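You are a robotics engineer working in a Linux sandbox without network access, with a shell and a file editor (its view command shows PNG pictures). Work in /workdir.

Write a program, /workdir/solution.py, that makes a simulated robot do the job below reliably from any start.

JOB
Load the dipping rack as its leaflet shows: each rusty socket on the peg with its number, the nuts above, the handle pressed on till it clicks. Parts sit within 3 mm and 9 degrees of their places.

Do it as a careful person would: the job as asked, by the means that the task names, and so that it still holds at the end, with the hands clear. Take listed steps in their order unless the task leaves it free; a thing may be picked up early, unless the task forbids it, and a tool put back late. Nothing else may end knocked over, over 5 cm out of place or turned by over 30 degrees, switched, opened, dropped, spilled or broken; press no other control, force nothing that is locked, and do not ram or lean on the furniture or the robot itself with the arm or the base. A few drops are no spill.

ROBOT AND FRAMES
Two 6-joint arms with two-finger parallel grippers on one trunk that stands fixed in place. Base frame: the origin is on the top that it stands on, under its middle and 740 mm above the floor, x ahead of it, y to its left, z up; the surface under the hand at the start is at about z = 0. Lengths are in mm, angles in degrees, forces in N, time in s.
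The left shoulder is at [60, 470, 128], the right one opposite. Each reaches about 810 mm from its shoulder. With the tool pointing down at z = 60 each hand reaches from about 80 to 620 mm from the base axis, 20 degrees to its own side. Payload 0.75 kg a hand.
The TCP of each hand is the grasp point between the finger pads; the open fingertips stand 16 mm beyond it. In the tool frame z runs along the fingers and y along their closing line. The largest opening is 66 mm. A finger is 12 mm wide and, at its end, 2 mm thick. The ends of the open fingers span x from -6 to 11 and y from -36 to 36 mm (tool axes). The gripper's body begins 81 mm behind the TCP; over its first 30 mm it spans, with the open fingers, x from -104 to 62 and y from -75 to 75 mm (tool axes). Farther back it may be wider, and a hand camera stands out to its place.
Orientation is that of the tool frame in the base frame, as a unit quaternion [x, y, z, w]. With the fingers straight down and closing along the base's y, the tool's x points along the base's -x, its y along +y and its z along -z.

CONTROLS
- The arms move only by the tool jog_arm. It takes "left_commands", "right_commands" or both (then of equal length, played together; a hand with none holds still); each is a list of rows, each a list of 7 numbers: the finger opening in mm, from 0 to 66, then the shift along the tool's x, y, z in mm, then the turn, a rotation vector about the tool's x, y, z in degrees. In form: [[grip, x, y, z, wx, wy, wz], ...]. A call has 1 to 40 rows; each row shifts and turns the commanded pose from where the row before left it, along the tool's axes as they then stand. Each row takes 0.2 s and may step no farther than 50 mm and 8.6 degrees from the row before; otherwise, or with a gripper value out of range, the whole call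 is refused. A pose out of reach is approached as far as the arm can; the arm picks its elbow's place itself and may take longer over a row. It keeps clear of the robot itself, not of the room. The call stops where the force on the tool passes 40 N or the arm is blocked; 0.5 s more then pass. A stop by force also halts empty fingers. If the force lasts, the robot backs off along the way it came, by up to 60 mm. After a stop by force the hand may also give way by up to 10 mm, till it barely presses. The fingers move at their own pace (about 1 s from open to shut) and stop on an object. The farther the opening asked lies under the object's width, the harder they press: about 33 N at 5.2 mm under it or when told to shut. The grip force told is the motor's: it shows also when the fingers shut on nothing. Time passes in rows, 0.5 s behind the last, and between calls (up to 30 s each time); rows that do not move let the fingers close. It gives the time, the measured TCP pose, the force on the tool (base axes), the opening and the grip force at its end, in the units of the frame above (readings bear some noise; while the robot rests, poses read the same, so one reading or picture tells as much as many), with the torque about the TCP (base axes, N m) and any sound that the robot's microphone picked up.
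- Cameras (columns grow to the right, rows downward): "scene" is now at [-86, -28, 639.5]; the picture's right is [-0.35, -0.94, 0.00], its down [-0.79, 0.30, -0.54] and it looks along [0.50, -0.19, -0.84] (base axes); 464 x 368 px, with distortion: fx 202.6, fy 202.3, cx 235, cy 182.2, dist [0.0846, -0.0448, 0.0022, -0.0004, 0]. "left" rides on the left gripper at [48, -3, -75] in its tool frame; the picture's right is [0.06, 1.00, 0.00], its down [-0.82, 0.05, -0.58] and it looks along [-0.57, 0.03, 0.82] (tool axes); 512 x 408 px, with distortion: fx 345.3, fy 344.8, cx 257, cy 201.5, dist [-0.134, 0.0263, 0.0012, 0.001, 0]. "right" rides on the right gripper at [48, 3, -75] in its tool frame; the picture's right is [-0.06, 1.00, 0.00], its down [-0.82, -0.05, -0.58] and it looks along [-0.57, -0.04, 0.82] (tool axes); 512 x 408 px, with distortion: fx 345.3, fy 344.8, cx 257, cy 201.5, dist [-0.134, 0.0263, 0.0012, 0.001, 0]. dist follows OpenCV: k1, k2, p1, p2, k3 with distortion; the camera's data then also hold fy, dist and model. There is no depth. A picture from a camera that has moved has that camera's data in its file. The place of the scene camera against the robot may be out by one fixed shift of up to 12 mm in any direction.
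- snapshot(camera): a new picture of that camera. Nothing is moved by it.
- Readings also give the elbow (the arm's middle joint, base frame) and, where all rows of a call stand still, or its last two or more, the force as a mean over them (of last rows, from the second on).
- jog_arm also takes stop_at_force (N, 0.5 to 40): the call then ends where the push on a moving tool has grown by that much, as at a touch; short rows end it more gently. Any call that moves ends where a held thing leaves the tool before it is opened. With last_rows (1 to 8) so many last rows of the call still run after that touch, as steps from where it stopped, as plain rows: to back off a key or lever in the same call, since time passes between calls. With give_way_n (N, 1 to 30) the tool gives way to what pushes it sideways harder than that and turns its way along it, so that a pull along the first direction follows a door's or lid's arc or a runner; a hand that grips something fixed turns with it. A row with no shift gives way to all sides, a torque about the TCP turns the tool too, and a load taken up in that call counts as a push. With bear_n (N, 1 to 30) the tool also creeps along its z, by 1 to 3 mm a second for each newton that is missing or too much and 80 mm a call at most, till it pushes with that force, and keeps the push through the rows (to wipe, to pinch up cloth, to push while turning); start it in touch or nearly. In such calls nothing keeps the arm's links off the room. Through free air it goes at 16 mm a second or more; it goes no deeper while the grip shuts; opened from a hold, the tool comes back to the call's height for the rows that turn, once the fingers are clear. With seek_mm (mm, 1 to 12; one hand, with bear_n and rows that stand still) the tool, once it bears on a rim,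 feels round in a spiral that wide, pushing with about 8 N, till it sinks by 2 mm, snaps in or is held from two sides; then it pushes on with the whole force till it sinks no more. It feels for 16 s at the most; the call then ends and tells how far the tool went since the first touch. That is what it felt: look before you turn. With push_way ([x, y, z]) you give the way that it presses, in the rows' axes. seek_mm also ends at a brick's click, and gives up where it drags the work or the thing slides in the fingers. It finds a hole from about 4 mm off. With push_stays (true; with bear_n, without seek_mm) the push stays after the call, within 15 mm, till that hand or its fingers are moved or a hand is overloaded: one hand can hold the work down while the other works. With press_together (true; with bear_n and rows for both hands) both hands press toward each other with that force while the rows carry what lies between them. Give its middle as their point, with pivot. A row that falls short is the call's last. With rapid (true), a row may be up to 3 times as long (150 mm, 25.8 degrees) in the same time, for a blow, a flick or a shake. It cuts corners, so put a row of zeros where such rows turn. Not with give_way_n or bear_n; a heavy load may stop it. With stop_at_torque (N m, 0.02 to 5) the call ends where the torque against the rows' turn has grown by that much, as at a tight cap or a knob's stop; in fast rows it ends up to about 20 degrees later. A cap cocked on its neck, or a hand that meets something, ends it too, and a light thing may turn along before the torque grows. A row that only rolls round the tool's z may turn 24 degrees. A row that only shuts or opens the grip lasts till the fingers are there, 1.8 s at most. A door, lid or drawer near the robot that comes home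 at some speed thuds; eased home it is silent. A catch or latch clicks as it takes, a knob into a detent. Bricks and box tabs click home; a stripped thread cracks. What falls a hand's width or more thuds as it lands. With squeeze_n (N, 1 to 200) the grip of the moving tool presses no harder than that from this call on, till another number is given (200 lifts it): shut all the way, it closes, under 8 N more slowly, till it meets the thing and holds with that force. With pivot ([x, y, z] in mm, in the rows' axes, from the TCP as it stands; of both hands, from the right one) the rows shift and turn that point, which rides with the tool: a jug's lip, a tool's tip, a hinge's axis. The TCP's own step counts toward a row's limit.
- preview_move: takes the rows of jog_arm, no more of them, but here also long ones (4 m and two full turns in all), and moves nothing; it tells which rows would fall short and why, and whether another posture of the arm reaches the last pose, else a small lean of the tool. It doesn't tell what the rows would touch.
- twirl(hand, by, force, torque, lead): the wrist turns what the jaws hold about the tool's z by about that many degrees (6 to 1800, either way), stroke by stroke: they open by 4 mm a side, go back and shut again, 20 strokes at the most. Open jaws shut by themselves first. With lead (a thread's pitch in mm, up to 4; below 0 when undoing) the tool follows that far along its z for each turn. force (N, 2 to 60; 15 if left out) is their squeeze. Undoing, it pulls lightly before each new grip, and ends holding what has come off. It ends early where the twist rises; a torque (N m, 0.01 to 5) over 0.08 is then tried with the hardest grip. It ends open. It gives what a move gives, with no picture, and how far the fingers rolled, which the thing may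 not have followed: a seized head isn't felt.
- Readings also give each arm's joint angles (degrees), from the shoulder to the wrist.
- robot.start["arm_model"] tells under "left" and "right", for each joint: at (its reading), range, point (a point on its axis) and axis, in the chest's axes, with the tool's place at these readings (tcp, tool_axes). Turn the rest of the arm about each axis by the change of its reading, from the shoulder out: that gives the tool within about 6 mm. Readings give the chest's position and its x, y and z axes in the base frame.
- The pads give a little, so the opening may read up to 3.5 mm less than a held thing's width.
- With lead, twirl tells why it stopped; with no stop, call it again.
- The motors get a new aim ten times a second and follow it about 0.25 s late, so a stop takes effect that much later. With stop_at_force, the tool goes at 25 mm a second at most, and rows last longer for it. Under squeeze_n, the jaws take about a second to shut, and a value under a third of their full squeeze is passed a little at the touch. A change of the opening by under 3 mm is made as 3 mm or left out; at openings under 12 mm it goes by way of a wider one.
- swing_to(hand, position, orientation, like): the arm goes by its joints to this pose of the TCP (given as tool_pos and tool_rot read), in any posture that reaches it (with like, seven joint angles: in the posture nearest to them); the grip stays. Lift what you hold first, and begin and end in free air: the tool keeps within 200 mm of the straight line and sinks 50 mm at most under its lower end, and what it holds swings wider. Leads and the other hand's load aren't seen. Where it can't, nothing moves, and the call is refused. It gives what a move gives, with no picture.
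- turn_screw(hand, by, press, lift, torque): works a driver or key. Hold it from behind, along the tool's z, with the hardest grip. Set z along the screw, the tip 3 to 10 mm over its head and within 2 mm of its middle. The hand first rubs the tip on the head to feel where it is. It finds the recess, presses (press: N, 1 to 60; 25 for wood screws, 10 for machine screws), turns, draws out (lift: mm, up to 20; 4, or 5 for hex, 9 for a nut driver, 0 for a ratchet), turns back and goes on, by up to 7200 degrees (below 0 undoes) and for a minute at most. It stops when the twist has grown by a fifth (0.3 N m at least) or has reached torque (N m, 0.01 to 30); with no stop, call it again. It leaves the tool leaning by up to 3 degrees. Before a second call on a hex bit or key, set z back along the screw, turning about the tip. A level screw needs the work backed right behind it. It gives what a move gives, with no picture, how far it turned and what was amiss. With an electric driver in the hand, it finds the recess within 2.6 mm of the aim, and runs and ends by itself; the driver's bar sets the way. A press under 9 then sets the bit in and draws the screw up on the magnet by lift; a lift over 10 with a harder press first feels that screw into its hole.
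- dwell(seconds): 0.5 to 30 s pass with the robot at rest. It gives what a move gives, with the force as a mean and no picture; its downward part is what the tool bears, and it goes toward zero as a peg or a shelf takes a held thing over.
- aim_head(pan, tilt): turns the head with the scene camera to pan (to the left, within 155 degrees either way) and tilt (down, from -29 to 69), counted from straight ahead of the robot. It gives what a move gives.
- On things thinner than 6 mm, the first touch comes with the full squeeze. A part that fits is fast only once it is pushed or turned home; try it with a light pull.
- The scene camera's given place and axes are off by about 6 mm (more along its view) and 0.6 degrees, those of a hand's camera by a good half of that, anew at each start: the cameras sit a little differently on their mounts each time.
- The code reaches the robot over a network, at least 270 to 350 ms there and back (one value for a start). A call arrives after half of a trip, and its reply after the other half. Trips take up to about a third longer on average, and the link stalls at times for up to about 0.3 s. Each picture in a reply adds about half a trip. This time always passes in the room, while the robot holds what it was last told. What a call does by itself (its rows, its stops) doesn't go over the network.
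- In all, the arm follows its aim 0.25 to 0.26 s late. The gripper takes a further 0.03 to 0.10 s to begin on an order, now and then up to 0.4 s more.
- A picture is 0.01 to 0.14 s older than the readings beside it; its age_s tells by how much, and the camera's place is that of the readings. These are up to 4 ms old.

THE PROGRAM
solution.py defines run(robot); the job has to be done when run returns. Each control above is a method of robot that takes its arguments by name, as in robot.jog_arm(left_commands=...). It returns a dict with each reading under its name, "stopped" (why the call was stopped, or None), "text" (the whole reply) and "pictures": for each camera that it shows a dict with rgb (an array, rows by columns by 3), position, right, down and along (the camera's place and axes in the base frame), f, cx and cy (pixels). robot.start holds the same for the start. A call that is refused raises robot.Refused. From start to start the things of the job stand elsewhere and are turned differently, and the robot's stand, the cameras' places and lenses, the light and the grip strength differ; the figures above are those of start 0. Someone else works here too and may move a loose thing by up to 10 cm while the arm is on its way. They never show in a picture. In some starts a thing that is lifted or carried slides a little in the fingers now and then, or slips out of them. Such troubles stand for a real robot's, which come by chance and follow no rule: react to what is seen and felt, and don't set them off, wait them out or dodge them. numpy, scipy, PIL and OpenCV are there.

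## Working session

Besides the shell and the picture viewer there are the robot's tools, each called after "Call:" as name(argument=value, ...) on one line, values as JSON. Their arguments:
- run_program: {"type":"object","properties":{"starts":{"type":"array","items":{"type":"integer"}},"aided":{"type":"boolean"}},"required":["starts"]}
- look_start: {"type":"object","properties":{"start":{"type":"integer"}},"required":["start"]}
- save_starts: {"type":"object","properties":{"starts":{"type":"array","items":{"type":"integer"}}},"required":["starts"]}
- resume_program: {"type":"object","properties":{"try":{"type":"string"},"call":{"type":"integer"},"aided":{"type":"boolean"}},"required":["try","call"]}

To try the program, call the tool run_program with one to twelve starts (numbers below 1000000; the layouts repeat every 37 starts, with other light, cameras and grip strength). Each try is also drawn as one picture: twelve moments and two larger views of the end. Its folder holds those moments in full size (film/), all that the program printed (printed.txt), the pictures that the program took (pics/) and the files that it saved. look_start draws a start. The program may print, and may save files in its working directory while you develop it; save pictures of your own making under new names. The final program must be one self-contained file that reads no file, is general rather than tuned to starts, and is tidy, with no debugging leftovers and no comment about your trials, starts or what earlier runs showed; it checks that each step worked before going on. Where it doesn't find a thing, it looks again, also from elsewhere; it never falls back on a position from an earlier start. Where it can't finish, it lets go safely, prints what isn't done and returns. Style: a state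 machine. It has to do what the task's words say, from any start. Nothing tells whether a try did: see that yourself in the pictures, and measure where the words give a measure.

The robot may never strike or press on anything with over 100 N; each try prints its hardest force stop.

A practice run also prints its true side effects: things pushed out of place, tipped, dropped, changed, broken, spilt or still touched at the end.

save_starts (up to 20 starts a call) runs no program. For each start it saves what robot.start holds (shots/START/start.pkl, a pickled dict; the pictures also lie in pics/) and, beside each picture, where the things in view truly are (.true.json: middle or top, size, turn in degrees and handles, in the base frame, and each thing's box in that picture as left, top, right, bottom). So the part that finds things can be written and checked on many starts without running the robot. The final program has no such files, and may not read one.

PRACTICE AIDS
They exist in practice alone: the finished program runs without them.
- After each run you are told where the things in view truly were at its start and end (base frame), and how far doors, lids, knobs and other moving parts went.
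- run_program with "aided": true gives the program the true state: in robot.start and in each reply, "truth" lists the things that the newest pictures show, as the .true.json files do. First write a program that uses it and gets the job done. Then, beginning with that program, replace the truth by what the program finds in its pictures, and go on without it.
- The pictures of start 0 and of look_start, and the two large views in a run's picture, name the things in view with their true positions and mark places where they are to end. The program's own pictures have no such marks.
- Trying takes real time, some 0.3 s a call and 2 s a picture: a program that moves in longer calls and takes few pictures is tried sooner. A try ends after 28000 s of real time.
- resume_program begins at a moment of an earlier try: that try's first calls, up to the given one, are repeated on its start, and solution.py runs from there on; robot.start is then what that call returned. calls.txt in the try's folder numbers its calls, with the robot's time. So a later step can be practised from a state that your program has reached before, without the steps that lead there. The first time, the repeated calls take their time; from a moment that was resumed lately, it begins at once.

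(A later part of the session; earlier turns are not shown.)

```bash
cd /workdir; ls src tmp; wc -l src/*
```

```text
src:
a_geom.py
b_arm.py
c_view.py
d_plate.py
e_parts.py
f_spot.py
g_rack.py
h_bench.py
i_plan.py
j_job.py

tmp:
__pycache__
bases.pkl
build.sh
cal0.pkl
cal1.pkl
cam.py
dev.py
e1.py
e2.py
ed.py
ex.py
fit.py
handle.pkl
kin.py
m.png
m2.png
mont.py
pnp0.pkl
pnp1.pkl
pnp2.pkl
rp.py
sends014.pkl
sends018.pkl
sol.py
sum.sh
sv.py
t1.py
t2.py
t3.py
t4.py
t5.py
t6.py
t7.py
t8.py
tab.py
trace_.py
u1.py
u10.py
u2.py
u3.py
u4.py
u5.py
u6.py
u7.py
u8.py
u9.py
v1.py
v2.py
v3.py
v4.py
views014.pkl
w1.py
w2.py
w3.py
w4.py
w5.py
w6.py
w7.py
w8.py
w9.py
wrapper.py
x1.py
x2.py
xl.py
  115 src/a_geom.py
  195 src/b_arm.py
  174 src/c_view.py
   57 src/d_plate.py
  109 src/e_parts.py
  181 src/f_spot.py
  137 src/g_rack.py
  115 src/h_bench.py
  210 src/i_plan.py
  448 src/j_job.py
 1741 total
```

```bash
cd /workdir; cat src/a_geom.py src/b_arm.py
```

```text
"""Loads the dipping rack: tube, sockets, deck, nuts, collar and handle, in the leaflet's order.

Both arms are first calibrated on the rack's hole pattern. Every part is then measured with a hand
camera, brought near the right arm if need be, measured again in the grip and felt onto its place.
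Lengths are in mm and angles in degrees; a pose is a pair (position, rotation matrix).
"""
from contextlib import suppress
from copy import copy
from dataclasses import dataclass
from functools import lru_cache
from itertools import chain, islice, product

import cv2
import numpy as np
from scipy.optimize import linear_sum_assignment
from scipy.spatial.transform import Rotation

UP = np.array([0.0, 0.0, 1.0])


# ---------------------------------------------------------------- geometry

def turn(vector):
    return cv2.Rodrigues(np.radians(np.asarray(vector, float)))[0]


def turn_vector(R):
    return Rotation.from_matrix(R).as_rotvec(degrees=True)


def rx(angle):
    return turn([angle, 0, 0])


def ry(angle):
    return turn([0, angle, 0])


def rz(angle):
    return turn([0, 0, angle])


def norm(v):
    return np.linalg.norm(v, axis=-1)


def wrap(angle, period=360.0):
    return (angle + period / 2) % period - period / 2


def bearing(v):
    return np.degrees(np.arctan2(v[..., 1], v[..., 0]))


def polar(radius, angle, z=0.0):
    a = np.radians(angle)
    return np.stack(np.broadcast_arrays(radius * np.cos(a), radius * np.sin(a), z), -1)


def compose(a, b):
    return a[0] + a[1] @ b[0], a[1] @ b[1]


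def invert(a):
    return -a[1].T @ a[0], a[1].T


def apply(pose, points):
    return np.asarray(points, float) @ pose[1].T + pose[0]


def nudged(pose, step):
    """The pose shifted and turned along its own axes."""
    return compose(pose, (step[:3], turn(step[3:])))


def raised(pose, height):
    return pose[0] + UP * height, pose[1]


def lean(R):
    """Angle between a frame's z axis and the vertical."""
    return np.degrees(np.arccos(np.clip(R[2, 2], -1, 1)))


def heading(R):
    """Turn of a nearly upright frame about the vertical."""
    return np.degrees(np.arctan2(R[1, 0] - R[0, 1], R[0, 0] + R[1, 1]))


def hand_turn(yaw, pitch=0.0, roll=0.0):
    """Fingers down, the camera facing towards yaw; pitch swings the fingers that way."""
    return rz(yaw) @ ry(-pitch) @ rx(roll) @ ry(180)


def jacobian(function, x, step=1e-3):
    value = function(x)
    return value, np.stack([(function(x + e * step) - value) / step for e in np.eye(len(x))], 1)


def minimise(residuals, x, rounds):
    for _ in range(rounds):
        value, J = jacobian(residuals, x)
        x = x - np.linalg.lstsq(J, value, rcond=None)[0]
    return x


class Trouble(Exception):
    """A step did not work."""


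class Stopped(Trouble):
    """An arm did not get through its move."""


# ---------------------------------------------------------------- arms

UPPER_ARM, FOREARM, HAND = np.array([60.0, 0.0, 300.0]), 300.0, 199.7
FINGERTIP = 16.0
OPEN = 66.0
WRIST_SAG = 3.9e-3
ELBOW_LIMIT_Y = 552.0
ASTRAY = 7.0
STUCK = np.array([0.05, 0.12, 0.12, 0.3, 0.1, 0.4])
TOUCH = 4.5


class Arm:
    """One arm. Joint vectors are motor readings; poses are true ones, through the calibration."""

    def __init__(self, robot, side):
        self.robot, self.side = robot, side
        self.sign = 1.0 if side == "left" else -1.0
        start = robot.start
        self.shoulder = np.add(start["arm_model"][side]["point"][1], start["chest position"])
        self.calibration = np.zeros(12)
        self.clicked = False
        self.read(start)
        self.mount = compose(invert(self.forward(self.q)), told_pose(start["pictures"][side]))
        self.aim = self.q.copy()
        self.grip = OPEN
        self.lag = {1: np.zeros(6), -1: np.zeros(6)}
        self.drag = 0.0
        self.tint = None

    def chain(self, q):
        """The tool's pose, and the axes of the forearm's roll and the wrist's pitch."""
        upper = rz(-self.sign * q[0]) @ ry(q[1])
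        fore = upper @ ry(q[2])
        wrist = fore @ rz(-self.sign * q[3]) @ ry(q[4])
        p = self.shoulder + upper @ UPPER_ARM + fore[:, 2] * FOREARM + wrist[:, 2] * HAND
        return (p, wrist @ rz(-self.sign * q[5])), -self.sign * fore[:, 2], wrist[:, 1]

    def forward(self, q):
        return self.chain(q)[0]

    def inverse(self, pose):
        p, R = pose
        w = p - R[:, 2] * HAND - self.shoulder
        upper, kink = norm(UPPER_ARM), np.degrees(np.arctan2(UPPER_ARM[0], UPPER_ARM[2]))
        bend = np.arccos(np.clip((w @ w - upper ** 2 - FOREARM ** 2) / (2 * upper * FOREARM), -1, 1))
        lift = (np.arctan2(norm(w[:2]), w[2])
                - np.arctan2(FOREARM * np.sin(bend), upper + FOREARM * np.cos(bend)))
        M = (rz(bearing(w)) @ ry(np.degrees(lift + bend))).T @ R
        return np.array([-self.sign * bearing(w), np.degrees(lift) - kink, np.degrees(bend) + kink,
                         -self.sign * bearing(M[:, 2]), lean(M),
                         -self.sign * np.degrees(np.arctan2(M[2, 1], -M[2, 0]))])

    def error(self, q, calibration):
        """How far the joints truly stand from their readings: offsets and the sag of the wrist."""
        (_, R), roll_axis, pitch_axis = self.chain(q)
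        centre = 95 * R[:, 2] - 10 * R[:, 0]
        moment = WRIST_SAG * np.array([-centre[1], centre[0], 0.0])
        return calibration[6:] + [0, 0, 0, roll_axis @ moment, pitch_axis @ moment, 0]

    def tool(self, q=None):
        q = self.q if q is None else q
        return self.forward(q + self.error(q, self.calibration))

    def camera(self, q, calibration):
        tool = self.forward(q + self.error(q, calibration))
        return compose(tool, (self.mount[0] + calibration[:3], turn(calibration[3:6]) @ self.mount[1]))

    def joints(self, pose):
        q = self.inverse(pose)
        q = q - self.error(q, self.calibration)
        q[5] = wrap(q[5])
        return q

    def margin(self, pose):
        """Degrees by which a pose stays within the joints' ranges and the elbow off the side wall."""
        q = self.joints(pose)
        elbow = abs(self.shoulder[1]) - UPPER_ARM[2] * np.sin(np.radians(q[1])) * np.sin(np.radians(q[0]))
        return min(67 - q[1], q[2] - 26, 160 - q[2], 110 - abs(q[3]), q[4] - 12, 123 - q[4],
                   171 - abs(q[5]), (ELBOW_LIMIT_Y - elbow) / 5)

    def aimed(self, target, R, distance):
        """The tool's pose, turned by R, that has the camera look at the target from a distance."""
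        return target - R @ (self.mount[0] + distance * self.mount[1][:, 2]), R

    def read(self, reply):
        side = self.side
        self.reply = reply
        self.q = self.inverse((np.array(reply[side + "_tool_pos"], float),
                               Rotation.from_quat(reply[side + "_tool_rot"]).as_matrix()))
        self.gap = reply[side + "_finger_gap"]
        self.force = np.array(reply[side + "_wrist_force"], float)
        self.clicked |= any(sound in str(reply.get("heard")) for sound in ("snap", "click"))

    def look(self):
        picture = self.robot.snapshot(camera=self.side)["pictures"][self.side]
        q = self.inverse(compose(told_pose(picture), invert(self.mount)))
        view = View(picture, self.camera(q, self.calibration))
        view.q, view.tool = q, self.tool(q)
        view.hide_fingers(self.gap)
        return view

    def send(self, aims):
        """Commands the joint vectors one after another; raises Stopped if the arm does not get through."""
        for first in range(0, len(aims), 40):
            batch = aims[first:first + 40]
            poses = [self.forward(q) for q in [self.aim, *batch]]
            steps = [compose(invert(a), b) for a, b in zip(poses, poses[1:])]
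            rows = [[float(v) for v in (self.grip, *p, *turn_vector(R))] for p, R in steps]
            self.read(self.robot.jog_arm(**{self.side + "_commands": rows}))
            self.aim = np.array(batch[-1])
            if self.reply["stopped"] or abs(self.aim - self.q).max() > ASTRAY:
                self.aim = self.q.copy()
                raise Stopped(f"the {self.side} arm stopped: {self.reply['stopped'] or 'it fell short'}")

    def between(self, a, b, step):
        """Joint vectors from a to b, each within one row's reach of the one before."""
        count = int(abs(b - a).max() / 7.5) + 1
        while True:
            way = [a + (b - a) * t for t in np.linspace(0, 1, count + 1)]
            poses = [self.forward(q) for q in way]
            excess = max(max(norm(m[0] - n[0]) / step, norm(turn_vector(m[1].T @ n[1])) / 8)
                         for m, n in zip(poses, poses[1:]))
            if excess <= 1:
                return way[1:]
            count = max(count + 1, int(count * excess))

    def through(self, targets, step=30.0):
        """Moves through joint vectors in free air, leading each joint by the lag it last showed."""
        aims, lead, last, sense = [self.aim], self.aim - self.q, self.q, np.zeros(6)
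        for q in targets:
            moves = abs(q - last) > 0.03
            sense = np.where(moves, np.sign(q - last), sense)
            last = np.where(moves, q, last)
            lead = np.select([sense > 0, sense < 0], [self.lag[1], self.lag[-1]], lead)
            aims += self.between(aims[-1], q + lead, step)
        self.send(aims[1:])
        for way in (1, -1):
            self.lag[way] = np.where(sense == way, np.clip(self.aim - self.q, -3, 3), self.lag[way])

    def line(self, goal):
        """A straight move in free air that begins and ends gently."""
        p, R = self.tool()
        swing = turn_vector(R.T @ goal[1])
        count = int(max(np.sqrt(norm(goal[0] - p)), norm(swing) / 4)) + 1
        shares = (1 - np.cos(np.linspace(0, np.pi, count + 1)[1:])) / 2
        self.through([self.joints((p + (goal[0] - p) * t, R @ turn(swing * t))) for t in shares])
        if p[2] - goal[0][2] > 8:
            self.drag = self.force[2]

    def miss(self, goal, q=None):
        p, R = self.tool(q)
        return np.r_[p - goal[0], turn_vector(R @ goal[1].T)]

    def step_to(self, goal):
        """A short, exact move; joints that would barely move stay stuck and the others make up for them."""
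        q = self.joints(goal)
        free = abs(q - self.q) >= STUCK
        q = np.where(free, q, self.q)
        off, J = jacobian(lambda v: self.miss(goal, v) * [3, 3, 1, 1.5, 1.5, 1], q)
        q[free] -= np.linalg.lstsq(J[:, free], off, rcond=None)[0]
        self.through([q], 6)

    def creep(self, goal, step, way=UP):
        """Closes in on the goal along a line in short steps; tells whether it got there without bearing on anything."""
        lag, left = dict(self.lag), self.miss(goal)[:3] @ way
        for _ in range(int(left / step) + 6):
            if left < 1:
                return True
            stride = left / max(1, np.ceil(left / step - 0.3))
            self.step_to((goal[0] + way * (left - stride), goal[1]))
            before, left = left, self.miss(goal)[:3] @ way
            if self.force[2] - self.drag > TOUCH * (1 if before - left < 0.7 * stride else 2):
                break
        self.lag = lag
        return False

    def centre(self, goal, within):
        """Corrects the hand's place sideways, without rising."""
        for _ in range(3):
            miss = self.miss(goal)
            if norm(miss[:2]) > within:
                self.step_to(raised(goal, np.clip(miss[2], -1.5, 0)))

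    def push(self, shift):
        """Shifts the command without minding the lag, as is needed in contact."""
        p, R = self.forward(self.aim)
        count = int(norm(shift) / 4) + 1
        self.send([self.inverse((p + shift * (i + 1) / count, R)) for i in range(count)])

    def fingers(self, opening):
        self.grip = float(np.clip(opening, 0, OPEN))
        self.send([self.aim] * 2)
```

```bash
cd /workdir; cat src/c_view.py src/d_plate.py src/e_parts.py
```

```text
# ---------------------------------------------------------------- pictures

FINGER_OUTLINE = np.array([[-1.3, 0.3, 17.3], [8.6, 0.3, 17.3], [-45, 11.5, -73], [11.3, 49, -43], [-25, 60, -60]])


def told_pose(picture):
    u, _, v = np.linalg.svd(np.array([picture["right"], picture["down"], picture["along"]], float).T)
    return np.array(picture["position"], float), u @ v


def sample(image, pixels):
    grid = pixels.reshape(-1, pixels.shape[-2], 2).astype(np.float32)
    values = cv2.remap(image, grid[..., 0], grid[..., 1], cv2.INTER_CUBIC, borderMode=cv2.BORDER_REPLICATE)
    return values.reshape(pixels.shape[:-1] + image.shape[2:])


class View:
    """A picture with its camera's pose and a mask of what cannot be used in it."""

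    def __init__(self, picture, pose):
        self.rgb = picture["rgb"].astype(np.float32)
        self.pose = pose
        self.focal = np.array([picture["f"], picture.get("fy", picture["f"])])
        self.centre = np.array([picture["cx"], picture["cy"]])
        self.dist = np.array(picture.get("dist", np.zeros(5)), float)
        self.q = self.tool = None
        self.uncover()

    def uncover(self):
        self.hidden = np.ones(self.rgb.shape[:2], np.uint8)
        self.hidden[3:-3, 3:-3] = 0

    def project(self, points):
        X = (points - self.pose[0]) @ self.pose[1]
        depth = np.maximum(X[..., 2], 1.0)
        x, y = X[..., 0] / depth, X[..., 1] / depth
        k1, k2, p1, p2, k3 = self.dist
        r2 = np.minimum(x * x + y * y, 2.0)
        gain = 1 + r2 * (k1 + r2 * (k2 + r2 * k3))
        return np.stack([x * gain + 2 * p1 * x * y + p2 * (r2 + 2 * x * x),
                         y * gain + 2 * p2 * x * y + p1 * (r2 + 2 * y * y)], -1) * self.focal + self.centre

    def on_plane(self, pixels, z):
        K = np.array([[self.focal[0], 0, self.centre[0]], [0, self.focal[1], self.centre[1]], [0, 0, 1]])
        flat = cv2.undistortPoints(np.asarray(pixels, float).reshape(-1, 1, 2), K, self.dist)[:, 0]
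        rays = np.c_[flat, np.ones(len(flat))] @ self.pose[1].T
        return self.pose[0] + rays * ((z - self.pose[0][2]) / rays[:, 2:])

    def shows(self, pixels):
        height, width = self.hidden.shape
        u = np.clip(np.round(pixels[..., 0]), 0, width - 1).astype(int)
        v = np.clip(np.round(pixels[..., 1]), 0, height - 1).astype(int)
        return self.hidden[v, u] == 0

    def cover(self, pixels, grow):
        hull = cv2.convexHull(np.clip(pixels, -3000, 3000).round().astype(np.int32))
        cv2.fillConvexPoly(self.hidden, hull, 1)
        cv2.polylines(self.hidden, [hull], True, 1, grow)

    def hide(self, pieces, grow=5):
        self.hidden = self.hidden.copy()
        for points in pieces:
            ahead = (points - self.pose[0]) @ self.pose[1][:, 2] > 10
            if ahead.any():
                self.cover(self.project(points[ahead]), grow)

    def hide_fingers(self, gap):
        for side in (1, -1):
            X = apply(invert(self.pose), apply(self.tool, (FINGER_OUTLINE + [0, gap / 2, 0]) * [1, side, 1]))
            self.cover(X[:, :2] / X[:, 2:] * self.focal * 0.98 + self.centre, 13)


@dataclass
class Edges:
    """Points on a thing's edges, in its own frame, with the way along and the way out at each.

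    A sense of 1 is an edge that gets brighter outwards, -1 darker, 0 a thin dark line and 2 any change.
    """
    points: np.ndarray
    along: np.ndarray
    out: np.ndarray
    sense: np.ndarray

    @staticmethod
    def of(points, along, out, sense):
        return Edges(points, np.broadcast_to(along, points.shape), np.broadcast_to(out, points.shape),
                     np.full(len(points), sense))

    @staticmethod
    def join(pieces):
        return Edges(*(np.concatenate(field) for field in zip(*(vars(e).values() for e in pieces))))

    def only(self, keep):
        return Edges(*(field[keep] for field in vars(self).values()))

    def moved(self, pose):
        return Edges(apply(pose, self.points), self.along @ pose[1].T, self.out @ pose[1].T, self.sense)

    def in_picture(self, view, pose):
        """Pixels of the points, and the unit normals there."""
        pixels = view.project(apply(pose, self.points))
        along = view.project(apply(pose, self.points + 0.1 * self.along)) - pixels
        out = view.project(apply(pose, self.points + 0.1 * self.out)) - pixels
        normals = along[:, ::-1] * [1, -1] / (norm(along)[:, None] + 1e-9)
        return pixels, normals * np.sign((normals * out).sum(1))[:, None]


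def circle(centre, radius, sense, count=48):
    angles = np.arange(count) * 360 / count
    return Edges.of(centre + polar(radius, angles), polar(1, angles + 90), polar(1, angles), sense)


def edge_strength(view, shade, edges, pixels, normals, offsets):
    """How well each offset along each normal looks like the edge; the offsets are half a pixel apart."""
    spread = np.arange(offsets[0] - 2, offsets[-1] + 2.1, 0.5)
    colours = sample(view.rgb, pixels[:, None] + spread[:, None] * normals[:, None])
    values = colours @ np.asarray(shade, np.float32)
    sense = edges.sense[:, None]
    line = (values[:, 8:] + values[:, :-8]) / 2 - values[:, 4:-4]
    change = norm(colours[:, 6:-2] - colours[:, 2:-6]) / 1.5
    return np.select([sense == 0, sense == 2], [line, change], sense * (values[:, 6:-2] - values[:, 2:-6]))


def find_edges(view, shade, edges, pose, reach):
    """The nearest strong edge to each point: its pixel, normal and strength, and whether it is in view."""
    pixels, normals = edges.in_picture(view, pose)
    offsets = np.arange(-reach, reach + 0.1, 0.5)
    strength = edge_strength(view, shade, edges, pixels, normals, offsets)
    a, b, c = strength[:, :-2], strength[:, 1:-1], strength[:, 2:]
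    peaks = np.where((b >= a) & (b >= c), b, 0)
    best = (peaks * np.exp(-0.5 * (offsets[1:-1] / reach) ** 2)).argmax(1)
    a, b, c, peaks = (v[np.arange(len(best)), best] for v in (a, b, c, peaks))
    offset = offsets[best + 1] + 0.25 * np.clip((a - c) / np.minimum(a - 2 * b + c, -1e-6), -1, 1)
    found = pixels + offset[:, None] * normals
    shown = view.shows(pixels)
    return found, normals, peaks * shown * view.shows(found), shown


@dataclass
class Fit:
    pose: tuple
    match: float
    seen: float


def fit_edges(views, shape, shade, pose, spread, reaches=(5, 3, 2, 2)):
    """Fits a pose to the edges in some views; spread is how far each of its six values may be off.

    shape gives the edges for an eye's position. The match is the share of the points in view that lie
    on an edge, and seen the share in view.
    """
    step = np.zeros(6)
    for reach in reaches:
        now = nudged(pose, step)
        shapes = [shape(apply(invert(now), view.pose[0])) for view in views]
        results = [find_edges(view, shade, edges, now, reach) for view, edges in zip(views, shapes)]
        found, normals, strength, shown = (np.concatenate(field) for field in zip(*results))

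        def misses(x):
            moved = nudged(pose, x)
            pixels = np.concatenate([v.project(apply(moved, e.points)) for v, e in zip(views, shapes)])
            return ((pixels - found) * normals).sum(1)

        trust = np.clip((strength - 4) / 20, 0, 1)
        for _ in range(3):
            miss, J = jacobian(misses, step)
            weight = trust / (1 + (miss / (0.3 * reach)) ** 2)
            prior = np.asarray(spread, float) ** -2
            step = step - np.linalg.solve(J.T @ (J * weight[:, None]) + np.diag(prior),
                                          J.T @ (weight * miss) + prior * step)
    hits = np.clip((strength - 4) / 6, 0, 1) * np.exp(-0.5 * (misses(step) / 0.9) ** 2)
    return Fit(nudged(pose, step), hits.sum() / max(shown.sum(), 1), shown.mean())


# ---------------------------------------------------------------- the rack's plates

BASE_RADIUS, BASE_TOP = 80.0, 11.0
PEG_CIRCLE, PEG_ANGLES = 48.0, 30.0 + 60 * np.arange(6)
RINGS = {24: 17.43, 22: 15.81, 19: 14.5, 17: 12.93, 14: 11.5, 12: 9.95}
HOLES = np.concatenate([polar(radius, 60.0 * np.arange(6)) for radius in (30, 46, 62)])
GREY = (1 / 3, 1 / 3, 1 / 3)


def base_edges(numbers=()):
    """Holes and rim of the base's top, and the rings round the pegs if their numbers are known."""
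    return Edges.join([circle(hole, 3.05, 1, 12) for hole in HOLES]
                      + [circle(np.zeros(3), BASE_RADIUS, -1, 120)]
                      + [circle(polar(PEG_CIRCLE, a), RINGS[n], 0, 32) for a, n in zip(PEG_ANGLES, numbers)])


def match_holes(view, centre, span):
    """Pose of a plate's top from its pattern of holes, searched for around a centre."""
    rim = 66
    axis = np.arange(-span - rim, span + rim + 1.0)
    pixels = view.project(centre + np.stack([*np.meshgrid(axis, axis, indexing="ij"), np.zeros((len(axis),) * 2)], -1))
    flat = cv2.GaussianBlur(sample(np.log(view.rgb.mean(2) + 15), pixels), (0, 0), 1.3)
    around = np.min([np.roll(flat, tuple(p[:2].round().astype(int)), (0, 1))
                     for p in polar(5.5, 30.0 * np.arange(12))], 0)
    depth = (around - flat) * view.shows(pixels)
    peaks = (depth == cv2.dilate(depth, np.ones((7, 7)))) & (depth > 0.15)
    if peaks.sum() < 6:
        return None
    near = np.exp(-0.5 * (cv2.distanceTransform((~peaks).astype(np.uint8), cv2.DIST_L2, 3) / 3) ** 2)
    yaws = np.arange(-30, 30, 3)
    votes = np.array([sum(near[u:u + 2 * span + 1, v:v + 2 * span + 1]
                          for u, v, _ in (HOLES @ rz(yaw).T).round().astype(int) + rim) for yaw in yaws])
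    k, u, v = np.unravel_index(votes.argmax(), votes.shape)
    first = (centre + [u - span, v - span, 0], rz(yaws[k]))
    spots, step = pixels[peaks], np.zeros(6)
    scale = view.focal[0] / norm(centre - view.pose[0])
    for tolerance in (6, 5, 3, 2):
        distance = norm(spots[:, None] - view.project(apply(nudged(first, step), HOLES)))
        close = distance.min(1) < tolerance * scale
        holes = HOLES[distance.argmin(1)[close]]
        step = minimise(lambda x: np.r_[(view.project(apply(nudged(first, x), holes)) - spots[close]).ravel(),
                                        x * [0.03, 0.03, 0.03, 0.3, 0.3, 0.3]], step, 2)
    return nudged(first, step) if close.sum() >= 7 else None


def ring_strengths(view, pose):
    """For each peg, how clearly the ring of each socket number shows round it."""
    table = np.zeros((6, 6))
    for i, angle in enumerate(PEG_ANGLES):
        for j, radius in enumerate(RINGS.values()):
            ring = circle(polar(PEG_CIRCLE, angle), radius, 0, 32)
            pixels, normals = ring.in_picture(view, pose)
            strength = edge_strength(view, GREY, ring, pixels, normals, [0.0])[:, 0]
            table[i, j] = (strength * view.shows(pixels)).mean()
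    return table


# ---------------------------------------------------------------- the parts' shapes

def ring(across, z, sides=48):
    """Corners of a regular polygon with a flat towards x, or of a circle."""
    radius = across / 2 / (np.cos(np.pi / sides) if sides < 12 else 1)
    return polar(radius, (np.arange(sides) + 0.5) * 360 / sides, z)


def prism(across, low, high, sides=48):
    return np.r_[ring(across, low, sides), ring(across, high, sides)]


def rounded_box(size, radius, z):
    ball = np.concatenate([polar(np.cos(a), np.arange(0, 360, 22.5), np.sin(a))
                           for a in np.radians(np.arange(-90, 91, 22.5))])
    corners = np.array([[i, j, k] for i in (-1, 1) for j in (-1, 1) for k in (-1, 1)]) * (np.divide(size, 2) - radius)
    return np.concatenate([c + radius * ball[(ball * c >= -1e-9).all(1)] for c in corners]) + z * UP


def trace(corners, inside, sense, spacing=1.2):
    """Edges along a closed line of corners, with a point that lies within it."""
    ways = np.roll(corners, -1, 0) - corners
    ends = np.cumsum(norm(ways))
    count = int(np.clip(ends[-1] / spacing, 12, 120))
    marks = (np.arange(count) + 0.5) * ends[-1] / count
    k = np.searchsorted(ends, marks)
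    along = ways[k] / norm(ways[k])[:, None]
    points = corners[k] + ways[k] - along * (ends[k] - marks)[:, None]
    return Edges.of(points, along, (points - inside) / norm(points - inside)[:, None], sense)


@dataclass(eq=False)
class Kind:
    """A part's shape, standing on its origin: convex pieces, and the openings in its top and its foot."""
    name: str
    colour: str
    width: float
    height: float
    pieces: list
    top: list
    foot: list
    period: float
    grip_height: float
    number: int = 0

    def __post_init__(self):
        self.points = np.concatenate(self.pieces)
        self.middle = UP * self.height / 2

    def edges(self, eye):
        """The outline and the openings that show from an eye's position."""
        axes = np.linalg.svd((self.middle - eye)[None])[2]

        def flat(points):
            X = (points - eye) @ axes.T
            return (1000 * X[:, 1:] / X[:, :1]).astype(np.float32)

        hulls = [piece[cv2.convexHull(flat(piece), returnPoints=False)[:, 0]] for piece in self.pieces]
        found = []
        for hull in hulls:
            edges = trace(hull, hull.mean(0), 2)
            for other in (flat(h) for h in hulls if h is not hull):
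                edges = edges.only(np.array([cv2.pointPolygonTest(other, p.tolist(), False) < 0
                                             for p in flat(edges.points)], bool))
            found.append(edges)
        slope = 0.25 * norm(eye[:2])
        openings = self.top if eye[2] - self.height > slope else self.foot if -eye[2] > slope else []
        return Edges.join(found + [trace(corners, corners.mean(0), 2) for corners in openings])


def socket(number, width, height):
    return Kind(f"socket {number}", "rust", width, height, [prism(width, 0, height)],
                [ring(number + 0.3, height, 6)], [ring(9.7, 0, 4)], 60, 17, number)


def sleeve(name, colour, width, height, bore, sides=48):
    return Kind(name, colour, width, height, [prism(width, 0, height, sides)],
                [ring(bore, height)], [ring(bore, 0)], 60 if sides == 6 else 0, max(height / 2, 10))


DECK_RADIUS, DECK_TOP = 68.0, 5.0
HANDLE_LEAN = 103.0
SOCKETS = [socket(24, 32.9, 35.7), socket(22, 29.9, 32.6), socket(19, 26.3, 30.4),
           socket(17, 23.6, 28.4), socket(14, 20.4, 26.4), socket(12, 17.6, 24.5)]
TUBE = sleeve("tube", "grey", 22, 44, 14.6)
NUT = sleeve("nut", "rust", 23.9, 12.7, 13.9, 6)
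COLLAR = sleeve("collar", "black", 24, 13, 14.6)
DECK = Kind("deck", "blue", 26, 25, [prism(2 * DECK_RADIUS, 0, DECK_TOP, 120), prism(26, DECK_TOP, 25)]
            + [prism(12, DECK_TOP, 20, 16) + polar(PEG_CIRCLE, angle) for angle in PEG_ANGLES],
            [ring(12.6, 25, 6) @ rz(30)] + [ring(6.1, DECK_TOP, 24) + hole for hole in HOLES], [], 60, 14)
HANDLE = Kind("handle", "orange", 24, 34,
              [np.r_[prism(24.2, 0, 16), ring(17.2, 23.2)], rounded_box((56.3, 15.7, 14.9), 4.6, 26.8)], [], [ring(8.4, 0)], 180, 8)
HANDLE_BAR = (56.0, 27.0)
KINDS = [TUBE, *SOCKETS, DECK, NUT, COLLAR, HANDLE]


@dataclass(eq=False)
class Part:
    kind: Kind
    pose: tuple
    distance: float = np.inf

    def middle(self):
        return apply(self.pose, self.kind.middle)

    def pieces(self):
        return [apply(self.pose, piece) for piece in self.kind.pieces]
```

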